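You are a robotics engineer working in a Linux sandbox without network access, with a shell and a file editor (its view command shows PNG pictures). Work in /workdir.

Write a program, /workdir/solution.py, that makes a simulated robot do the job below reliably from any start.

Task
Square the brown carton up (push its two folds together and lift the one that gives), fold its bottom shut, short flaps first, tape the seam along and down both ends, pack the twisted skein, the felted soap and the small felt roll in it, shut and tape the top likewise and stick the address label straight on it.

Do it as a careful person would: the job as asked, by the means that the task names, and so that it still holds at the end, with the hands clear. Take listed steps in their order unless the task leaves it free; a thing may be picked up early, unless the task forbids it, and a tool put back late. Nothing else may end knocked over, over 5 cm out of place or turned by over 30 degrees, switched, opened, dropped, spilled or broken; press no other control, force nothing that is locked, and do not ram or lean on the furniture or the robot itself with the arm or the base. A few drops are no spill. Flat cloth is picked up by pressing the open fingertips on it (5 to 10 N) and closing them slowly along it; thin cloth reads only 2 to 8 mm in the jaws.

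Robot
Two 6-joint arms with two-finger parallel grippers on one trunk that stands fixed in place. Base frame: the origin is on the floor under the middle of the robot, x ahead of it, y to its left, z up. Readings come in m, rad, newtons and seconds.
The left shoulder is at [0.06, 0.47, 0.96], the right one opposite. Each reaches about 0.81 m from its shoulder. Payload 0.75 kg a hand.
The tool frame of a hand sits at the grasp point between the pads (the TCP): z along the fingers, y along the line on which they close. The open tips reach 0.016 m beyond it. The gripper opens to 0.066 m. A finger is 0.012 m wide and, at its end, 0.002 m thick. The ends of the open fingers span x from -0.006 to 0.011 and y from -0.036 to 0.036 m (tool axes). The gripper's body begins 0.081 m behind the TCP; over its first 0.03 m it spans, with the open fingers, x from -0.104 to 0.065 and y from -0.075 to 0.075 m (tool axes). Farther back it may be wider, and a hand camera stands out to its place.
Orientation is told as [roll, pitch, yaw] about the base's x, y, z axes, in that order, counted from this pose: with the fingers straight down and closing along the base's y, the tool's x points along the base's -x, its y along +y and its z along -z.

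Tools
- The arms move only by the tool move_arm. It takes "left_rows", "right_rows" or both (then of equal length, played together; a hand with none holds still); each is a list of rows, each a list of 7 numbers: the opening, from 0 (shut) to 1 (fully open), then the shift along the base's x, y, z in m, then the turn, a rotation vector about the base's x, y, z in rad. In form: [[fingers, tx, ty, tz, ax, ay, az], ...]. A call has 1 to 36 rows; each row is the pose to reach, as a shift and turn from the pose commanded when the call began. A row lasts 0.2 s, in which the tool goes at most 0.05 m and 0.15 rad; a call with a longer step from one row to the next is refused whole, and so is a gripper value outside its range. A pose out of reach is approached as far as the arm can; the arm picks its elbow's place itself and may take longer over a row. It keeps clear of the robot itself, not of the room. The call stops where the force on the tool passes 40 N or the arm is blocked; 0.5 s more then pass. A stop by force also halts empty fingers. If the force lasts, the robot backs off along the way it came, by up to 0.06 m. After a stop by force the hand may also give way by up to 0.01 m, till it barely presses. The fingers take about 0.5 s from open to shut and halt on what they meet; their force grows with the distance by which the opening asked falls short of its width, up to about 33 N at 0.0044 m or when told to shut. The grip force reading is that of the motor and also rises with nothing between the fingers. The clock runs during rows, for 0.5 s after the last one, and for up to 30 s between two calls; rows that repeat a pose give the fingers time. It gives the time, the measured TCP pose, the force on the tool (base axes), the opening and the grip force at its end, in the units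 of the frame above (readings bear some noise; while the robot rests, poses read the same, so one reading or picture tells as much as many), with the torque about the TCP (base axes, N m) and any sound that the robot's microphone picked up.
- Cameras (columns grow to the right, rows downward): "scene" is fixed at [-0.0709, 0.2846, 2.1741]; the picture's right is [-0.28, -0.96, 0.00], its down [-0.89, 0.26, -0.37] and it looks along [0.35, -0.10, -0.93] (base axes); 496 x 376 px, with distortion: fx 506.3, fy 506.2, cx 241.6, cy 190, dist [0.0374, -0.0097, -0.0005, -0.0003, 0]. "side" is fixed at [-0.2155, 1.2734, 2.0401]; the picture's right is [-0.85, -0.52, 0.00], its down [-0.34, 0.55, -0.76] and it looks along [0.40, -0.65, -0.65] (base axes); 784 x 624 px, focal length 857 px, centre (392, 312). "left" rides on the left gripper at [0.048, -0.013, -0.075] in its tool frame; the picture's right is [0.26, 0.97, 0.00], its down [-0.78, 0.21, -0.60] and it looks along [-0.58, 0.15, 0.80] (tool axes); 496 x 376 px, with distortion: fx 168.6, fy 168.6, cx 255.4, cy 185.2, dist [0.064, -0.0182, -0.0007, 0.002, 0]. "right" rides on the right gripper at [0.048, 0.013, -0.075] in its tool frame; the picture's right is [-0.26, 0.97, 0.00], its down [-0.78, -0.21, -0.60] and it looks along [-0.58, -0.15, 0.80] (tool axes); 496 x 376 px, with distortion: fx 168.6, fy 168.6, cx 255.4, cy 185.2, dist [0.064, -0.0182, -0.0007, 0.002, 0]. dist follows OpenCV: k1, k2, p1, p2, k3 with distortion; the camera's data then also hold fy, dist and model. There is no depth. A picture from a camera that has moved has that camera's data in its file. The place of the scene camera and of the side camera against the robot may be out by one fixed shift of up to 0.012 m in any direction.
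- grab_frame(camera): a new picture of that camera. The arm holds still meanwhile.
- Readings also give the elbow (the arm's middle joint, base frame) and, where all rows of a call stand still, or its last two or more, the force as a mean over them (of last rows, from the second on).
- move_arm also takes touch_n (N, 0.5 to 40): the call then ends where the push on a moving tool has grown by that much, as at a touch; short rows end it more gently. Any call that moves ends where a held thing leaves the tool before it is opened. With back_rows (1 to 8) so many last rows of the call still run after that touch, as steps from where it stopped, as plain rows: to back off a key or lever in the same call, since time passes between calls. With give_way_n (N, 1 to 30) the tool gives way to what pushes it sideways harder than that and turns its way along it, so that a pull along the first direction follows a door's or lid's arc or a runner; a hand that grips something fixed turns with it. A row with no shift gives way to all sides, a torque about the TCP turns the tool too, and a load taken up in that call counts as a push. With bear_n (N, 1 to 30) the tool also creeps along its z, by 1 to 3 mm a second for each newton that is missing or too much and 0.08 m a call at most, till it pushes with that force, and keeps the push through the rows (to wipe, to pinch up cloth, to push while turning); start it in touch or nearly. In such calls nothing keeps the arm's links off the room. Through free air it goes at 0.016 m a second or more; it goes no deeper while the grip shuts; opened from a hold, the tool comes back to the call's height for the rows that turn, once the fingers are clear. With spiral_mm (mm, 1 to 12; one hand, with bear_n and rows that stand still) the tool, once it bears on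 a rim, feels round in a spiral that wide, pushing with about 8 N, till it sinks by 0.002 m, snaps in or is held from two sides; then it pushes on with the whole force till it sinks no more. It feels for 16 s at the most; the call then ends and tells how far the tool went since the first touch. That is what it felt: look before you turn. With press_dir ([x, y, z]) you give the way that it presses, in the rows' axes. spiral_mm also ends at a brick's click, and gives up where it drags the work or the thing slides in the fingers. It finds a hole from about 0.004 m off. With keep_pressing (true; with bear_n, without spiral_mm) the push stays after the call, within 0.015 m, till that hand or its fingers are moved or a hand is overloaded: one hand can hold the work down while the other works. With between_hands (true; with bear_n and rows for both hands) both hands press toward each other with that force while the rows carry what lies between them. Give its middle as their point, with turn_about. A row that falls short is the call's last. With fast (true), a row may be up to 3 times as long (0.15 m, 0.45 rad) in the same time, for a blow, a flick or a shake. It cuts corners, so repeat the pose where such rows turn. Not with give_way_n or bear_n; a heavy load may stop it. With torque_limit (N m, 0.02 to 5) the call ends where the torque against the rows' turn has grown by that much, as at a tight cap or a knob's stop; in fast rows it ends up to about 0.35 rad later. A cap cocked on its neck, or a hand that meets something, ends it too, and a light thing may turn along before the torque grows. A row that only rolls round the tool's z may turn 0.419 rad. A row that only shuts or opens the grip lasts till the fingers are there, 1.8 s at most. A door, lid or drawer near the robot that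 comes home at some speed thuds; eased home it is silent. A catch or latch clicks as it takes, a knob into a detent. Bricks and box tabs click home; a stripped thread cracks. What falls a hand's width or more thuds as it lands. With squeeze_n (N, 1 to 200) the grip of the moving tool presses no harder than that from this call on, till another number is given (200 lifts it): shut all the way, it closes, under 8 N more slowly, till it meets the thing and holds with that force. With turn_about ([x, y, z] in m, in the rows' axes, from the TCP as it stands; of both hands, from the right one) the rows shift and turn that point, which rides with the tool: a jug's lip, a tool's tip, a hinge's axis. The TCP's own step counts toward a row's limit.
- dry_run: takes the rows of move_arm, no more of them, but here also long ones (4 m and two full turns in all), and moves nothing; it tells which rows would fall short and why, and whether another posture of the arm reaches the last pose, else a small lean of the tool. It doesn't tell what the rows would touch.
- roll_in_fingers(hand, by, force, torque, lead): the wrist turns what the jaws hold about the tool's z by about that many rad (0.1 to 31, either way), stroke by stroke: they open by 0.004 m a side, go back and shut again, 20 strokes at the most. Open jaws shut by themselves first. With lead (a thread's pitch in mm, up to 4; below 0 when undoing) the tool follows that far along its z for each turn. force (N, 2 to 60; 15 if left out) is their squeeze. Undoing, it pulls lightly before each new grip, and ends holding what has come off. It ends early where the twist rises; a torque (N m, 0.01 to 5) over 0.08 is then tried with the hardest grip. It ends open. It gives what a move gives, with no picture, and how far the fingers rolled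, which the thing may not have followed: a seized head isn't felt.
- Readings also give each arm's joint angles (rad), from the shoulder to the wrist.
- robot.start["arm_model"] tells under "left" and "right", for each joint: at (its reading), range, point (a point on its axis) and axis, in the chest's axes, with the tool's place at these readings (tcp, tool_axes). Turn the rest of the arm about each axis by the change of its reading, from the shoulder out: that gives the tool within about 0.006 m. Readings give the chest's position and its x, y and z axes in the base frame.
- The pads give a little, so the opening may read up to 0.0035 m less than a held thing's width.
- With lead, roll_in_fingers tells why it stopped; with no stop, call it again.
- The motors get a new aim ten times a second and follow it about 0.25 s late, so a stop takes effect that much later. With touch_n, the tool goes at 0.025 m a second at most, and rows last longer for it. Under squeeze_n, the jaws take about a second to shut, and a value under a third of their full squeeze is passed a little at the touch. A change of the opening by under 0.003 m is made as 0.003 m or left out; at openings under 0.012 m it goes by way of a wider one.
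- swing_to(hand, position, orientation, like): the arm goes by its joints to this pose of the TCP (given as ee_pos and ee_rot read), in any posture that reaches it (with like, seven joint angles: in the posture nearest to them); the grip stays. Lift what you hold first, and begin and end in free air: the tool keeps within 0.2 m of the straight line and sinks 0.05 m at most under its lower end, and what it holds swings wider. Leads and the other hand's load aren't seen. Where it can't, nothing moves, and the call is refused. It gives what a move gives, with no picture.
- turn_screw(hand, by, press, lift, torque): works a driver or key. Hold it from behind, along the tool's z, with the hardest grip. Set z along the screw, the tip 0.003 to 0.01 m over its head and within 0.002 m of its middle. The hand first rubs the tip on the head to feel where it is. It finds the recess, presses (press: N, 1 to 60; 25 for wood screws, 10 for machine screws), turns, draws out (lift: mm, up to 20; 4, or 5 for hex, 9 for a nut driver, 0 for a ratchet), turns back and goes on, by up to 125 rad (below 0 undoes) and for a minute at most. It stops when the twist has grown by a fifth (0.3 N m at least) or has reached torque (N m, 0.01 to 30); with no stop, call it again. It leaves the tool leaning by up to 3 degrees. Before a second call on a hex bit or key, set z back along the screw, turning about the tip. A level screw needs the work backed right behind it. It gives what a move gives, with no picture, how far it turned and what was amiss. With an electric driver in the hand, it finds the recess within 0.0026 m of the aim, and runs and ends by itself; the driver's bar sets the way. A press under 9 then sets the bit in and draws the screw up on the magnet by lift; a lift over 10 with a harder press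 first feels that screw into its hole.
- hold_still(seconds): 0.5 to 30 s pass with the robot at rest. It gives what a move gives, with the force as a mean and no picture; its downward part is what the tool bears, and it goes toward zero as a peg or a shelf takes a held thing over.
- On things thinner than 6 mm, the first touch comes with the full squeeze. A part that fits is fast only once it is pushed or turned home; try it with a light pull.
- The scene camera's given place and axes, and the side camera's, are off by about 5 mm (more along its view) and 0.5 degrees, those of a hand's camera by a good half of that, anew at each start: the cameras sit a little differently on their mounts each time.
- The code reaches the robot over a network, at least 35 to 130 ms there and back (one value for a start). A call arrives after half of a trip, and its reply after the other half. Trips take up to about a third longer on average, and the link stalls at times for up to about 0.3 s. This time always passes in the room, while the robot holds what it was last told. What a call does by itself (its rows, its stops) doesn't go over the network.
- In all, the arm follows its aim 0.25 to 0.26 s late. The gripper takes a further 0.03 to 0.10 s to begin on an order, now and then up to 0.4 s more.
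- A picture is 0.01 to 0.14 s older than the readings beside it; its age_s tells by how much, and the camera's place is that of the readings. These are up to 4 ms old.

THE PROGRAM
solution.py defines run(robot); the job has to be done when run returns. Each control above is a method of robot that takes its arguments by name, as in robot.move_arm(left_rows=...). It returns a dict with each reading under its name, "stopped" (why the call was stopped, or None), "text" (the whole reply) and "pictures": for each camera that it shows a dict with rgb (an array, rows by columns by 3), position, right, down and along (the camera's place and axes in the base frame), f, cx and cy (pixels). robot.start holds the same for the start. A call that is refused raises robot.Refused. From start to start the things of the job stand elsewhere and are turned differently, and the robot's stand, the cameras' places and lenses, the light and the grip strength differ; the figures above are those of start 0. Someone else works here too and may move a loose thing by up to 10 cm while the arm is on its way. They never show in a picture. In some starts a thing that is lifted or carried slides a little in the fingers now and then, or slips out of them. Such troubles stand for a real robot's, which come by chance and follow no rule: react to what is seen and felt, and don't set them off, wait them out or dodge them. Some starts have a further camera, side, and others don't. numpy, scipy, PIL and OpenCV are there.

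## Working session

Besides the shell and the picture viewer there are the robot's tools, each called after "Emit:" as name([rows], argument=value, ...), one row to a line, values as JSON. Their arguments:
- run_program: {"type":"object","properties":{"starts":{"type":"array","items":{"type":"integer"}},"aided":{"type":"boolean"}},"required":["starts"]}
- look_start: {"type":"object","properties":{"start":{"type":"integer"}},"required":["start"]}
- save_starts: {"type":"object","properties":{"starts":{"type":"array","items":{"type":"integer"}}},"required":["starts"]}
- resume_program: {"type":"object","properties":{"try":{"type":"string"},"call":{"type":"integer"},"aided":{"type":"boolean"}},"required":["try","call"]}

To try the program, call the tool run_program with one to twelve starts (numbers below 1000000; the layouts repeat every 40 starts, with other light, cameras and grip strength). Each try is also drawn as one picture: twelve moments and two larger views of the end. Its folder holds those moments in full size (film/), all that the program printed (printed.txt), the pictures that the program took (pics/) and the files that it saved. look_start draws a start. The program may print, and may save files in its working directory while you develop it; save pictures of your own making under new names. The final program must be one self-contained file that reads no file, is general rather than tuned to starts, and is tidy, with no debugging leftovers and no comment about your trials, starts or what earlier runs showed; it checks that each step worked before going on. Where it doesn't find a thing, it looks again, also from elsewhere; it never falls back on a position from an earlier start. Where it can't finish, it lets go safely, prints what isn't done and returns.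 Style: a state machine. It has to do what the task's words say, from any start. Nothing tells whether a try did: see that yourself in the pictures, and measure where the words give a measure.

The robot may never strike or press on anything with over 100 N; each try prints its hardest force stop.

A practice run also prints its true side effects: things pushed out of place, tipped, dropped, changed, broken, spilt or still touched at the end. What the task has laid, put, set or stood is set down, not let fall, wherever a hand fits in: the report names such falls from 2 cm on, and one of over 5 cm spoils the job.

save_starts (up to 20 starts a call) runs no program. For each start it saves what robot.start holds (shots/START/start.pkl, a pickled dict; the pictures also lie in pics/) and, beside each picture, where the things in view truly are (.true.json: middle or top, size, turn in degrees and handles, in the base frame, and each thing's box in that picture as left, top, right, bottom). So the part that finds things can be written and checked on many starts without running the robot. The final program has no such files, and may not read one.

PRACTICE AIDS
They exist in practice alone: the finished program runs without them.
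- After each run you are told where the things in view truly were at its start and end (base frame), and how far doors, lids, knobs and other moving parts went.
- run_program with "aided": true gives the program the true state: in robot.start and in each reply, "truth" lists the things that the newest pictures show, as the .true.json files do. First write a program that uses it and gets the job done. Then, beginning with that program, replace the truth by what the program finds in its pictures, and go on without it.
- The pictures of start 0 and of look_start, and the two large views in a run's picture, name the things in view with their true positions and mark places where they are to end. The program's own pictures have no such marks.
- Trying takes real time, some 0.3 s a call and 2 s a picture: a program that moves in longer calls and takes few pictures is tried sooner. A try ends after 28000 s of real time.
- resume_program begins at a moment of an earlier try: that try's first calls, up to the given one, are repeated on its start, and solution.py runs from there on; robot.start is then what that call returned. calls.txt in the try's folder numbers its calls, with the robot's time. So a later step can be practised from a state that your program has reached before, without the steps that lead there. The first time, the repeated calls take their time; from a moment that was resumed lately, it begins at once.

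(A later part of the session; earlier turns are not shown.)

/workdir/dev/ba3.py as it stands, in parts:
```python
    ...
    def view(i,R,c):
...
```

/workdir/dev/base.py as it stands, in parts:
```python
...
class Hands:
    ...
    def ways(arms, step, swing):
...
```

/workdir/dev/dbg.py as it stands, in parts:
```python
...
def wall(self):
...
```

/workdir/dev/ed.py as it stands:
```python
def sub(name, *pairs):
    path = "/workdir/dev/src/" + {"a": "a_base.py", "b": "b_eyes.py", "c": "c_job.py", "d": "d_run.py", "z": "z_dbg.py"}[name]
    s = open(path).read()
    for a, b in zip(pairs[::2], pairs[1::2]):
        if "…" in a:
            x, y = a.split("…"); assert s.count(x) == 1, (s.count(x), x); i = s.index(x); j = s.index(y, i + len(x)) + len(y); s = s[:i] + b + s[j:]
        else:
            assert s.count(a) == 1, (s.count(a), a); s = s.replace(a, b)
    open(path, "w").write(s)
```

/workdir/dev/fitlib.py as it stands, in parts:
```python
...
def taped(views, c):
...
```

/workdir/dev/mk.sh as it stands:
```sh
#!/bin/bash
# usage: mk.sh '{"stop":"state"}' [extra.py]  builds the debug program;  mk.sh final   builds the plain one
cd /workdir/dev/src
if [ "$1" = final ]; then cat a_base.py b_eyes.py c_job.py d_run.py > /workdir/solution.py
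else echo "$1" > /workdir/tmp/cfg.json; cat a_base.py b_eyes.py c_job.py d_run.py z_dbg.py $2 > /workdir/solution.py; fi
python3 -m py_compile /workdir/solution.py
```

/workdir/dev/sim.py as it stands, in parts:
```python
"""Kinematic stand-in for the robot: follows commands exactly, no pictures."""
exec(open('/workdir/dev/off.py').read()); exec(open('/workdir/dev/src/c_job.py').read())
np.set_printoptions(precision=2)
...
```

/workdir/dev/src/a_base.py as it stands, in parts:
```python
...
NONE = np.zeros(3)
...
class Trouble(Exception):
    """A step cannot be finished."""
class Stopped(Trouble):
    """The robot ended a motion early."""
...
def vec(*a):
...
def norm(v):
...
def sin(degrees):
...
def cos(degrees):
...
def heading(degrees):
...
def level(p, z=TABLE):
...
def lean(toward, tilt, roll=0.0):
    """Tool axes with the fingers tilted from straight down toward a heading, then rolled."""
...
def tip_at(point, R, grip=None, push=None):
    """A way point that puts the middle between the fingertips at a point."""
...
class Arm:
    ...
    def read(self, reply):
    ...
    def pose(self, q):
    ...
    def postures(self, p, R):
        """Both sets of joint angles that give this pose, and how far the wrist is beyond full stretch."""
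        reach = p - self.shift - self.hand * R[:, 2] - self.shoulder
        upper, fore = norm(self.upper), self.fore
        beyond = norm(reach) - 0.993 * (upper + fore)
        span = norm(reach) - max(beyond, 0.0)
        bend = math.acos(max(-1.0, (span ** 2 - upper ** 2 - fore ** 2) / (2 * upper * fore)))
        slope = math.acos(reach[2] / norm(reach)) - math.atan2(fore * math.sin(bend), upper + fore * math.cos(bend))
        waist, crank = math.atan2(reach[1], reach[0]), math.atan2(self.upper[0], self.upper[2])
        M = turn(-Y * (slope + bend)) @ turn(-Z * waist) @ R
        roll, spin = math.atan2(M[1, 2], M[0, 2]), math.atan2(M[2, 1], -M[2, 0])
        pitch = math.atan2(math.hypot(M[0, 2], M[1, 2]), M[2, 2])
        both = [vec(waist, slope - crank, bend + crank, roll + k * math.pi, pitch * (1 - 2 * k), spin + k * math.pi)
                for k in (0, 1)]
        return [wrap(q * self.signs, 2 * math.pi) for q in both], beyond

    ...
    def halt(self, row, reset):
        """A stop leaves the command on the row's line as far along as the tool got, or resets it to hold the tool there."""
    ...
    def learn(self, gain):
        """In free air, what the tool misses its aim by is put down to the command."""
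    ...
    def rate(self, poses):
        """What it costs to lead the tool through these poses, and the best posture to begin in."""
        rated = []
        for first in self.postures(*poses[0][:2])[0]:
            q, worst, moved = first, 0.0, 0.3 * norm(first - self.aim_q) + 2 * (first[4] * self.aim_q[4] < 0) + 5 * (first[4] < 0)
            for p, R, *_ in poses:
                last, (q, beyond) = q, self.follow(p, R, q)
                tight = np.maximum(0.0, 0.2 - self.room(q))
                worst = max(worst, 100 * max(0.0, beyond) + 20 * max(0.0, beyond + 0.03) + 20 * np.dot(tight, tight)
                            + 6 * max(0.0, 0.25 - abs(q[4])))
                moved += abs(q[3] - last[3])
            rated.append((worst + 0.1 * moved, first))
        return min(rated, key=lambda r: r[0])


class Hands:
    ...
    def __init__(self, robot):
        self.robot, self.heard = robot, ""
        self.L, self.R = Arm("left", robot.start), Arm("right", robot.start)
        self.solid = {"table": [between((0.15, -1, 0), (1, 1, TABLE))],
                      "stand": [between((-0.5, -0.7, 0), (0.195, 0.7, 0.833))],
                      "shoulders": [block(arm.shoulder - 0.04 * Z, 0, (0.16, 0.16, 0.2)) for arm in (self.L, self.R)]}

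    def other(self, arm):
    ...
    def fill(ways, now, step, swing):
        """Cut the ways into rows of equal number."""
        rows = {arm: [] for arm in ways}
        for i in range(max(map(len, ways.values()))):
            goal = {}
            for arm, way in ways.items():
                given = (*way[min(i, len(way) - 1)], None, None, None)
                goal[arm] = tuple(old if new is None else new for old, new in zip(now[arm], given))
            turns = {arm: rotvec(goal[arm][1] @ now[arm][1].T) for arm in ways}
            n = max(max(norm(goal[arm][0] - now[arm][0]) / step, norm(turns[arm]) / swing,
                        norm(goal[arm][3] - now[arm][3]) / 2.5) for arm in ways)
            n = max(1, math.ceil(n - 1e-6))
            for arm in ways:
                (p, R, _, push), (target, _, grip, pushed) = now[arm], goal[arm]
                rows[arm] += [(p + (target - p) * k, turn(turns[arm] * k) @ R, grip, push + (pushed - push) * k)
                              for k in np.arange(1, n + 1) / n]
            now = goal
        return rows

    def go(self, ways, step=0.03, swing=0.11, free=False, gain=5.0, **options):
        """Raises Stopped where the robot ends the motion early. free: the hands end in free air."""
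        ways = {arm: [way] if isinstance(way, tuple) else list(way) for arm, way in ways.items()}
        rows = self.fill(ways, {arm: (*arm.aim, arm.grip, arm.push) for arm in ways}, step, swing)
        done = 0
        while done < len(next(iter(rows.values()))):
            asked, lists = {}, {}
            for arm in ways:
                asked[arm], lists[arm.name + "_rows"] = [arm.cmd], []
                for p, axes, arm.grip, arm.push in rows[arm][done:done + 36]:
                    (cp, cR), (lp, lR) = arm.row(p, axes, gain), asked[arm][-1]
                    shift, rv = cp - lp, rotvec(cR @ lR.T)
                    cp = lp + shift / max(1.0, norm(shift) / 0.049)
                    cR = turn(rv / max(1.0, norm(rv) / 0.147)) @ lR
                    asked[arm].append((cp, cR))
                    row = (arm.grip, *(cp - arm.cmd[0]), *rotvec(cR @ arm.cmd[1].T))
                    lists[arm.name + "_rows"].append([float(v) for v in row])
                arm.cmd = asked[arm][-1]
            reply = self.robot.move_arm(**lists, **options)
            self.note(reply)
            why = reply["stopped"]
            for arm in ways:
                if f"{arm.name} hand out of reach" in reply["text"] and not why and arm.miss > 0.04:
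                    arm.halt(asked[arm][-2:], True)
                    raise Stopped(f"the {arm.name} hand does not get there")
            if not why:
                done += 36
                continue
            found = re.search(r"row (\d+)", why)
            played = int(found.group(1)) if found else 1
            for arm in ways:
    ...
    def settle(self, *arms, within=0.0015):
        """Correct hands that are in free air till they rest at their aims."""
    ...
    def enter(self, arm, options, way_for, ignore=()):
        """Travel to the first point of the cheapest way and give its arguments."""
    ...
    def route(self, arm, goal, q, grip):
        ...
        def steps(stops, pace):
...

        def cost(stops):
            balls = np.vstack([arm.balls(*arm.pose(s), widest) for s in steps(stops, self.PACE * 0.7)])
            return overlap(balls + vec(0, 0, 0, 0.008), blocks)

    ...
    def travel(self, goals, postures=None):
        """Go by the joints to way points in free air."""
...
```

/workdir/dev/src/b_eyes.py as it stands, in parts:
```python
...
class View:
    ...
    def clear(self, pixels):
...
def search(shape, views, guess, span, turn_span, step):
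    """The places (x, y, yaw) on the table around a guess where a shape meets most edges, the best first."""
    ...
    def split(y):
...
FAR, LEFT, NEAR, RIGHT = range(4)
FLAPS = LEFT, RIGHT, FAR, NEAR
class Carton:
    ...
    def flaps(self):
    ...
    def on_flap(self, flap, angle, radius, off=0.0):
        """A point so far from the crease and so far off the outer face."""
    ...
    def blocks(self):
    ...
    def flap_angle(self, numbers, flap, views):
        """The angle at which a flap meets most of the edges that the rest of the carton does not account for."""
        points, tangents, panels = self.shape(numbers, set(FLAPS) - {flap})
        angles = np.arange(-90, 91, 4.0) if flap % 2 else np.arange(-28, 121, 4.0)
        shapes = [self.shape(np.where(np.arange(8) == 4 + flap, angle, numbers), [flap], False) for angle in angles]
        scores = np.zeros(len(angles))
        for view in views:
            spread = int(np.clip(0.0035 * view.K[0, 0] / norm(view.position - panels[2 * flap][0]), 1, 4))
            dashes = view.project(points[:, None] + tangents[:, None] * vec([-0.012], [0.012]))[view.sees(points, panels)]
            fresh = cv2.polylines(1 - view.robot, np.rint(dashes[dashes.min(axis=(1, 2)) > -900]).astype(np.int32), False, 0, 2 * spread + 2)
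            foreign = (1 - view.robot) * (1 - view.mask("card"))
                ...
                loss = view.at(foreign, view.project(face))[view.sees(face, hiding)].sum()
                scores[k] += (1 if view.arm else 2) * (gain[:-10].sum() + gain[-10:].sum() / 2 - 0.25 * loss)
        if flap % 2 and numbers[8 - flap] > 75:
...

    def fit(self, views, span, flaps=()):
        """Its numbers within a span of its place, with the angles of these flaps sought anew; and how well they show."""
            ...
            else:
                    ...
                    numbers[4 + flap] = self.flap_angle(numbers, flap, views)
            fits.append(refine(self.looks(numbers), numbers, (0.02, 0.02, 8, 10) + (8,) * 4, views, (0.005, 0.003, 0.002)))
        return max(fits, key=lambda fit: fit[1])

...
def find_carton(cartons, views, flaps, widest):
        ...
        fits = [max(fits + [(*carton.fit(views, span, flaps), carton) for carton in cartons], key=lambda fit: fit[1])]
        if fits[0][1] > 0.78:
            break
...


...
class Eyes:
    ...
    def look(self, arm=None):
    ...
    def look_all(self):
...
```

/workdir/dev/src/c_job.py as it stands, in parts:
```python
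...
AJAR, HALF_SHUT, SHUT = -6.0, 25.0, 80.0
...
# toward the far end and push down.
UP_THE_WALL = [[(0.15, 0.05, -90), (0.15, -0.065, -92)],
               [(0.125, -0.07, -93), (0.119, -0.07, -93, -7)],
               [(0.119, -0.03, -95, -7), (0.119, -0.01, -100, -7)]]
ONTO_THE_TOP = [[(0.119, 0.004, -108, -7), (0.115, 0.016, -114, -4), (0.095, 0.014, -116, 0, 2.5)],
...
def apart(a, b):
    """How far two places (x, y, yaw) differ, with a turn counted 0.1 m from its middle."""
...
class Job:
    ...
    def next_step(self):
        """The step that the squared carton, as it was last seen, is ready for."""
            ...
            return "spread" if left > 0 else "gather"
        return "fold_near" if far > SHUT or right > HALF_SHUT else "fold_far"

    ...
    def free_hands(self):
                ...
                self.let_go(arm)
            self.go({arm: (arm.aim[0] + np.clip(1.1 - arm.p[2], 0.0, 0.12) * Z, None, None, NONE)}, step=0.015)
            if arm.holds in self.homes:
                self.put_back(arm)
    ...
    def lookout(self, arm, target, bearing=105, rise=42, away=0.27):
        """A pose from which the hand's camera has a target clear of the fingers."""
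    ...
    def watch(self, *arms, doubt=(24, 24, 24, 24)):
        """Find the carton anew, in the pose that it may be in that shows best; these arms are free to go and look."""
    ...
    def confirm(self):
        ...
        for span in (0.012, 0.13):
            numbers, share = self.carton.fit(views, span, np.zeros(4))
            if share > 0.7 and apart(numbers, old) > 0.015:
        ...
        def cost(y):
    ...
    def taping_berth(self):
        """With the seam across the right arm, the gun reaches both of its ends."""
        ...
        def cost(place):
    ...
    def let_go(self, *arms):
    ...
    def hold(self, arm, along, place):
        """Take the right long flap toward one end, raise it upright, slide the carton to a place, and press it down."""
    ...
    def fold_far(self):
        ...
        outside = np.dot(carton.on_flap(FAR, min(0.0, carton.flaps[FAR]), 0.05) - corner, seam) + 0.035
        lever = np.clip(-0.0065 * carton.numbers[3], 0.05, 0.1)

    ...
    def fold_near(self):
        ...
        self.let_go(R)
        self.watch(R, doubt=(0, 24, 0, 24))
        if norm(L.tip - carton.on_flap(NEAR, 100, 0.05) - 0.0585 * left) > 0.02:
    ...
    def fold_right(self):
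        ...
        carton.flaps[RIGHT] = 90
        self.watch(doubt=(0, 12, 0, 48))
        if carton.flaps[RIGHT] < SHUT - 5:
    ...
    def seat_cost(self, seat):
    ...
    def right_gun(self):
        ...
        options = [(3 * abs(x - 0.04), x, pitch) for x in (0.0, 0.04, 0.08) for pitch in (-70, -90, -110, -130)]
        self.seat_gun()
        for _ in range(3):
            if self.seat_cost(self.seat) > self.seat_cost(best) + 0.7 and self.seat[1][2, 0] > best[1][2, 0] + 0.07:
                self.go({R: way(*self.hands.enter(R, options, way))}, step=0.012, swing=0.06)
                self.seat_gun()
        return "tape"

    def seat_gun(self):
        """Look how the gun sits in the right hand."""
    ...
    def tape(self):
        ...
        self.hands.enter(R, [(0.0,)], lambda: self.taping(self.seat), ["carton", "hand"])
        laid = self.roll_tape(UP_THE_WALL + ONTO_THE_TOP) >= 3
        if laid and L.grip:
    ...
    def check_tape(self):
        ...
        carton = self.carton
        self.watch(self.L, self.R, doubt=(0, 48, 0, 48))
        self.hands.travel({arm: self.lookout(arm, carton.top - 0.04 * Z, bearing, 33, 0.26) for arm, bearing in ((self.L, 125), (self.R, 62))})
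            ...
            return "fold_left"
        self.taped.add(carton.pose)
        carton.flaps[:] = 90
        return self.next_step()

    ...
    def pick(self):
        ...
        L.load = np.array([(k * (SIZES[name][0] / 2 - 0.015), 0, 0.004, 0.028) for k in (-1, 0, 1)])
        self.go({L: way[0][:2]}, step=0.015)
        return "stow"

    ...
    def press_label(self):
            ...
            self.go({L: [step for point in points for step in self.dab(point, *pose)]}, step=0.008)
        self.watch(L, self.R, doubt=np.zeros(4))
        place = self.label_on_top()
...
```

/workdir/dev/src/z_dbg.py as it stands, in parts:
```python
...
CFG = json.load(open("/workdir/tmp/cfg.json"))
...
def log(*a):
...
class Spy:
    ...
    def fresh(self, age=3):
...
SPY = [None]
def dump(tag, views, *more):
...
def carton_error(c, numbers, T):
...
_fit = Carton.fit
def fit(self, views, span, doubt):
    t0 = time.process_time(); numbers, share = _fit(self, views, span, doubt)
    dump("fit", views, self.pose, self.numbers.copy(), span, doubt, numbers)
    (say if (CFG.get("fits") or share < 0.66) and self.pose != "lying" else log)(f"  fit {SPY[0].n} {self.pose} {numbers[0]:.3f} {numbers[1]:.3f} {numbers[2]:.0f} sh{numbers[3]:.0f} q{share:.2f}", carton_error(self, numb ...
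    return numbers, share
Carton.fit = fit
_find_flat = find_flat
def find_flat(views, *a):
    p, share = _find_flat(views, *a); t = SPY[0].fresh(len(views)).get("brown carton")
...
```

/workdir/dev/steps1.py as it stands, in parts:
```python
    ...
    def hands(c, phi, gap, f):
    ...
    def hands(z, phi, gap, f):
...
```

View /workdir/tmp/a.png

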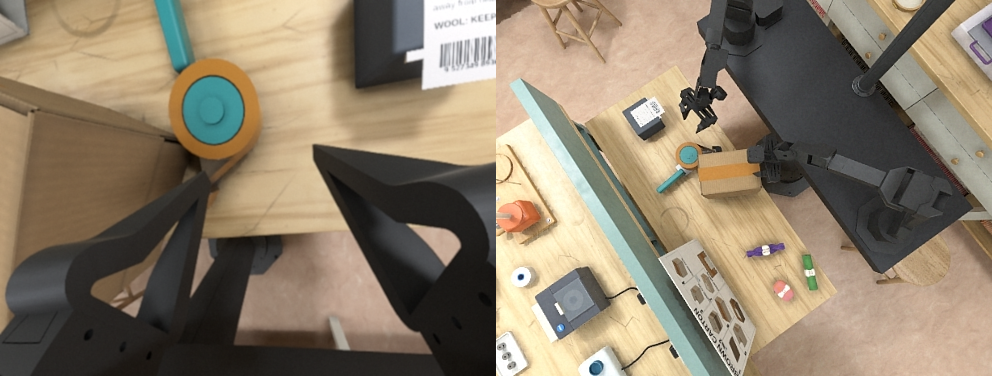

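```bash
cd /workdir; cat > tmp/e.py <<'E'
exec(open('dev/ed.py').read())
sub("b", "(8,) * 4, views, (0.005, 0.003, 0.002)))", "(8,) * 4, views, (0.008, 0.005, 0.003, 0.002), 0.0025))",
"if fits[0][1] > 0.78:", "if fits[0][1] > 0.8:",
'''            spread = int(np.clip(0.0035 * view.K[0, 0] / norm(view.position - panels[2 * flap][0]), 1, 4))
''', '''            away = norm(view.position - self.crease(flap)[0])
            spread, weight = int(np.clip(0.0035 * view.K[0, 0] / away, 1, 4)), np.interp(away, [0.12, 0.22, 1], [0.15, 1, 2])
''', "(1 if view.arm else 2) * (gain", "weight * (gain")
sub("a", '''def overlap(balls, blocks):…    return deepest
''', '''def depths(balls, blocks):
    """How deep the balls (rows of x, y, z, radius) reach into each of the blocks."""
    found = []
    for middle, axes, half in blocks:
        out = np.abs((balls[:, :3] - middle) @ axes) - half
        gap = np.linalg.norm(np.maximum(out, 0), axis=1) + np.minimum(out.max(axis=1), 0) - balls[:, 3]
        found.append(max(0.0, -gap.min()))
    return np.array(found)


def overlap(balls, blocks):
    return depths(balls, blocks).max(initial=0.0)
''', "0.993 * (upper", "0.982 * (upper", "beyond + 0.03)", "beyond + 0.023)",
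"(0.195, 0.7, 0.833))],", "(0.195, 0.7, 0.862))],",
'''            why = reply["stopped"]
            for arm in ways:…            done += played
''', '''            short = re.search(r"\\w+ hand out of reach.*", reply["text"])
            why = reply["stopped"] or short and max(arm.miss for arm in ways) > 0.012 and short.group()
            if not why:
                done += 36
                continue
            found = re.search(r"row (\\d+)", why)
            played, idle = int(found.group(1)) if found else 1, self.other(next(iter(ways)))
            if idle not in ways:
                ways[idle] = rows[idle] = [(*idle.aim, idle.grip, idle.push)] * total
                asked[idle] = [idle.cmd] * (played + 1)
            for arm in ways:
                arm.halt(asked[arm][played - 1:played + 1], "measured one" in why)
                arm.grip = rows[arm][done + played - 1][2]
            if "left the tool" not in why or any(arm.holds and arm.name + " hand" in why for arm in ways):
                raise Stopped(why)
            done += min(played, total - done - 1)
''', '''        done = 0
        while done < len(next(iter(rows.values()))):''', '''        done, total, moving = 0, len(next(iter(rows.values()))), list(ways)
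        while done < total:''', '''            for arm in ways:
                arm.learn(0.5)''', '''            for arm in moving:
                arm.learn(0.5)''',
'''        def cost(stops):
            balls = …vec(0, 0, 0, 0.008), blocks)
''', '''        def reach(postures):
            return depths(np.vstack([arm.balls(*arm.pose(s), widest) for s in postures]) + vec(0, 0, 0, 0.02), blocks)
''', '''        floor = max(overlap(…                break
''', '''        best, unavoidable = None, reach([arm.aim_q, q])
        for stops in sorted(routes, key=lambda stops: len(steps(stops, self.PACE))):
            depth = (reach(steps(stops, self.PACE)) - unavoidable).max()
            if not best or depth < best[0] - 0.002:
                best = depth, stops
            if depth < 0.002:
                break
''')
sub("c", '''        return "fold_near" if far > SHUT or right''', '''        return "fold_near" if far > SHUT - 4 * min(self.visits["fold_far"], 4) or right''',
'''            self.go({arm: (arm.aim[0] + np.clip(1.1 - arm.p[2], 0.0, 0.12) * Z, None, None, NONE)}, step=0.015)
''', '''            back = 0.08 * level(arm.shoulder - arm.p, 0) + np.clip(1.1 - arm.p[2], 0.0, 0.12) * Z
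            self.go({arm: (arm.aim[0] + back, None, None, NONE)}, step=0.015)
            self.hands.settle(arm, within=0.006)
''', '''    def watch(self, *arms, doubt=(24, 24, 24, 24)):…        return self.next_step()
''', '''    def watch(self, *arms, flaps=()):
        """Find the carton anew, and the angles of these flaps; these arms are free to go and look."""
        for bearing, span, least in ((105, 0.13, 0.72), (135, 0.13, 0.68), (80, 0.24, 0.64)):
            if arms:
                self.hands.travel({arm: self.lookout(arm, self.carton.middle + 0.03 * Z, bearing, 51, 0.29) for arm in arms})
            numbers, share, carton = find_carton([self.carton] + self.maybe, self.eyes.look_all(), flaps, span)
            if share > least:
                carton.numbers = numbers
                self.carton, self.solid["carton"], self.maybe = carton, carton.blocks(), []
                return
        raise Trouble("the carton does not show as it should")

    def confirm(self):
        """Make sure that nobody has moved the carton while a hand was on its way."""
        numbers, share, carton = find_carton([self.carton], self.eyes.look_all(), (), 0.13)
        if share > 0.68 and apart(numbers, carton.numbers) > 0.015:
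            carton.numbers = numbers
            raise Trouble("the carton has been moved")

    def inspect(self):
        """Look at the squared carton with the free hands, and name the step that it is ready for."""
        loose = self.carton.pose in {"bottom up", "upright"} - self.taped
        self.watch(*(arm for arm in (self.L, self.R) if not arm.holds), flaps=FLAPS * loose)
        return self.next_step()
''', "fit(views, span, np.zeros(4))", "fit(views, span)", "carton.numbers[3], 0.05, 0.1)", "carton.numbers[3], 0.04, 0.1)",
'''    def fold_near(self):…        return "fold_right"
''', '''    def push_near(self, angles, aside, axes, grip, force):
        """The way of the left fingertips on the near flap, so far to the left of its middle."""
        seam, left = heading(self.carton.yaw), heading(self.carton.yaw + 90)
        arc = [tip_at(self.carton.on_flap(NEAR, angle, 0.05, 0.003) + aside * left, axes, grip, force * (cos(angle) * seam - sin(angle) * Z))
               for angle in angles]
        return [(arc[0][0] - 0.06 * seam + 0.02 * Z, axes, grip, NONE), (arc[0][0] - 0.025 * seam, axes)] + arc

    def fold_near(self):
        """Crease the near flap beside the hand that holds the carton; then one finger keeps it down and the other backs the left wall."""
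        L, R = self.L, self.R
        if self.carton.flaps[RIGHT] <= HALF_SHUT:
            self.hold(R, -0.035, self.taping_berth())
        carton, seam, left = self.carton, heading(self.carton.yaw), heading(self.carton.yaw + 90)
        angles = np.linspace(min(0.0, carton.flaps[NEAR]), 106, 9)

        def crease(aside, tilt):
            return self.push_near(angles, aside, lean(carton.yaw, tilt), 0, 4)

        if carton.flaps[NEAR] < 50 and R.holds:
            options = [(10 * (aside + 0.035) + 0.02 * abs(tilt - 40), aside, tilt) for aside in (-0.035, -0.02, -0.005) for tilt in (32, 40, 46)]
            way = crease(*self.hands.enter(L, options, crease, ["carton"]))
            self.go({L: way[1]}, free=True)
            self.go({L: way[2:], R: [(None, None, None, -4 * cos(angle) * seam - 4 * Z) for angle in angles]}, step=0.01)
            self.go({L: [(way[-1][0] + 0.055 * Z - 0.03 * seam, None, None, NONE), way[0]]}, step=0.02)
        axes = lean(carton.yaw, 35)
        way = self.push_near(np.linspace(25, 102, 7), 0.077, axes, 1, 2.5)
        self.hands.travel({L: (way[0][0] - 0.02 * seam, axes, 1)})
        self.go({L: (way[1][0] - 0.02 * seam,)}, free=True)
        self.go({L: way[2:] + [(way[-1][0] - 0.033 * (1 - grip) * left, None, grip) for grip in (0.85, 0.7, 0.55, 0.44)]}, step=0.01)
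        carton.flaps[NEAR] = 100
        self.let_go(R)
        self.watch(R, flaps=[NEAR])
        if carton.flaps[NEAR] < 60 or norm(L.tip - carton.on_flap(NEAR, 100, 0.05) - 0.0585 * left) > 0.02:
            raise Trouble("the near flap has not gone down")
        return "fold_right"
''', "self.watch(doubt=(0, 12, 0, 48))", "self.watch(flaps=[RIGHT])", "self.watch(R, doubt=(0, 24, 0, 24))", "self.watch(R, flaps=[LEFT, RIGHT])",
"self.watch(self.L, self.R, doubt=(0, 48, 0, 48))", "self.watch(self.L, self.R, flaps=[LEFT, RIGHT])", "self.watch(L, self.R, doubt=np.zeros(4))", "self.watch(L, self.R)",
"ONTO_THE_TOP) >= 3", "ONTO_THE_TOP) >= 1",
'''[[(0.15, 0.05, -90), (0.15, -0.065, -92)],
               [(0.125, -0.07, -93), (0.119, -0.07, -93, -7)],
               [(0.119, -0.03, -95, -7),''', '''[[(0.15, 0.05, -85), (0.15, -0.058, -85)],
               [(0.125, -0.062, -85), (0.119, -0.062, -85, -7)],
               [(0.119, -0.03, -92, -7),''',
'''        self.seat_gun()
        for _ in range(3):
            if self.seat_cost(self.seat) > self.seat_cost(best) + 0.7 and self.seat[1][2, 0] > best[1][2, 0] + 0.07:
                self.go({R: way(*self.hands.enter(R, options, way))}, step=0.012, swing=0.06)
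                self.seat_gun()
''', '''        self.seat_gun()
        chosen = self.hands.enter(R, options, way)
        for _ in range(3):
            self.seat_gun()
            if self.seat_cost(self.seat) < self.seat_cost(best) + 0.7 or self.seat[1][2, 0] < best[1][2, 0] + 0.07:
                break
            self.go({R: way(*chosen)}, step=0.012, swing=0.06)
''', '''        self.go({L: way[0][:2]}, step=0.015)
        return "stow"''', '''        self.go({L: (way[0][0] + 0.07 * Z,)}, step=0.015)
        return "stow"''', '''        self.taped.add(carton.pose)
''', '''        self.taped.add(carton.pose)
        self.visits.clear()
''')
import re
p = '/workdir/dev/src/c_job.py'; s = open(p).read(); s = re.sub(r"self\.inspect\((\([\d, ]*\)|np.zeros\(4\))\)", "self.inspect()", s); open(p, 'w').write(s)
sub("z", "def fit(self, views, span, doubt):", "def fit(self, views, span, doubt=()):",
'''    (say if (CFG.get("fits") or share < 0.66) and self.pose != "lying" else log)(f"  fit''', '''    log(f"  fit''',
'''    dump("fit", views, self.pose, self.numbers.copy(), span, doubt, numbers)
''', '''    if self.pose == "lying": dump("fit", views, self.pose, self.numbers.copy(), span, doubt, numbers)
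''',
'''_find_flat = find_flat
''', '''_find_carton = find_carton
def find_carton(cartons, views, flaps, widest):
    numbers, share, c = _find_carton(cartons, views, flaps, widest); e = carton_error(c, numbers, SPY[0].fresh())
    dump("fit", views, c.pose, c.numbers.copy(), widest, flaps, numbers)
    bad = share < 0.72 or SPY[0].truth and ("?" in e or any(max(map(abs, v[:3])) > 10 or abs(v[3] - v[4]) > 14 and min(v[3:]) < 82 for v in (list(map(float, re.split("[,@/]", w))) for w in e.split())))
    (say if CFG.get("fits") or bad else log)(f"  FIT {SPY[0].n} {c.pose[:3]} {numbers[0]:.3f} {numbers[1]:.3f} {numbers[2]:.0f} sh{numbers[3]:.0f} q{share:.2f}", e if SPY[0].truth else numbers[4:].round())
    return numbers, share, c
_find_flat = find_flat
''')
E
python3 tmp/e.py; grep -n "doubt" dev/src/[abc]*.py; dev/mk.sh '{"max":5}'
```

```text
(no output)
```

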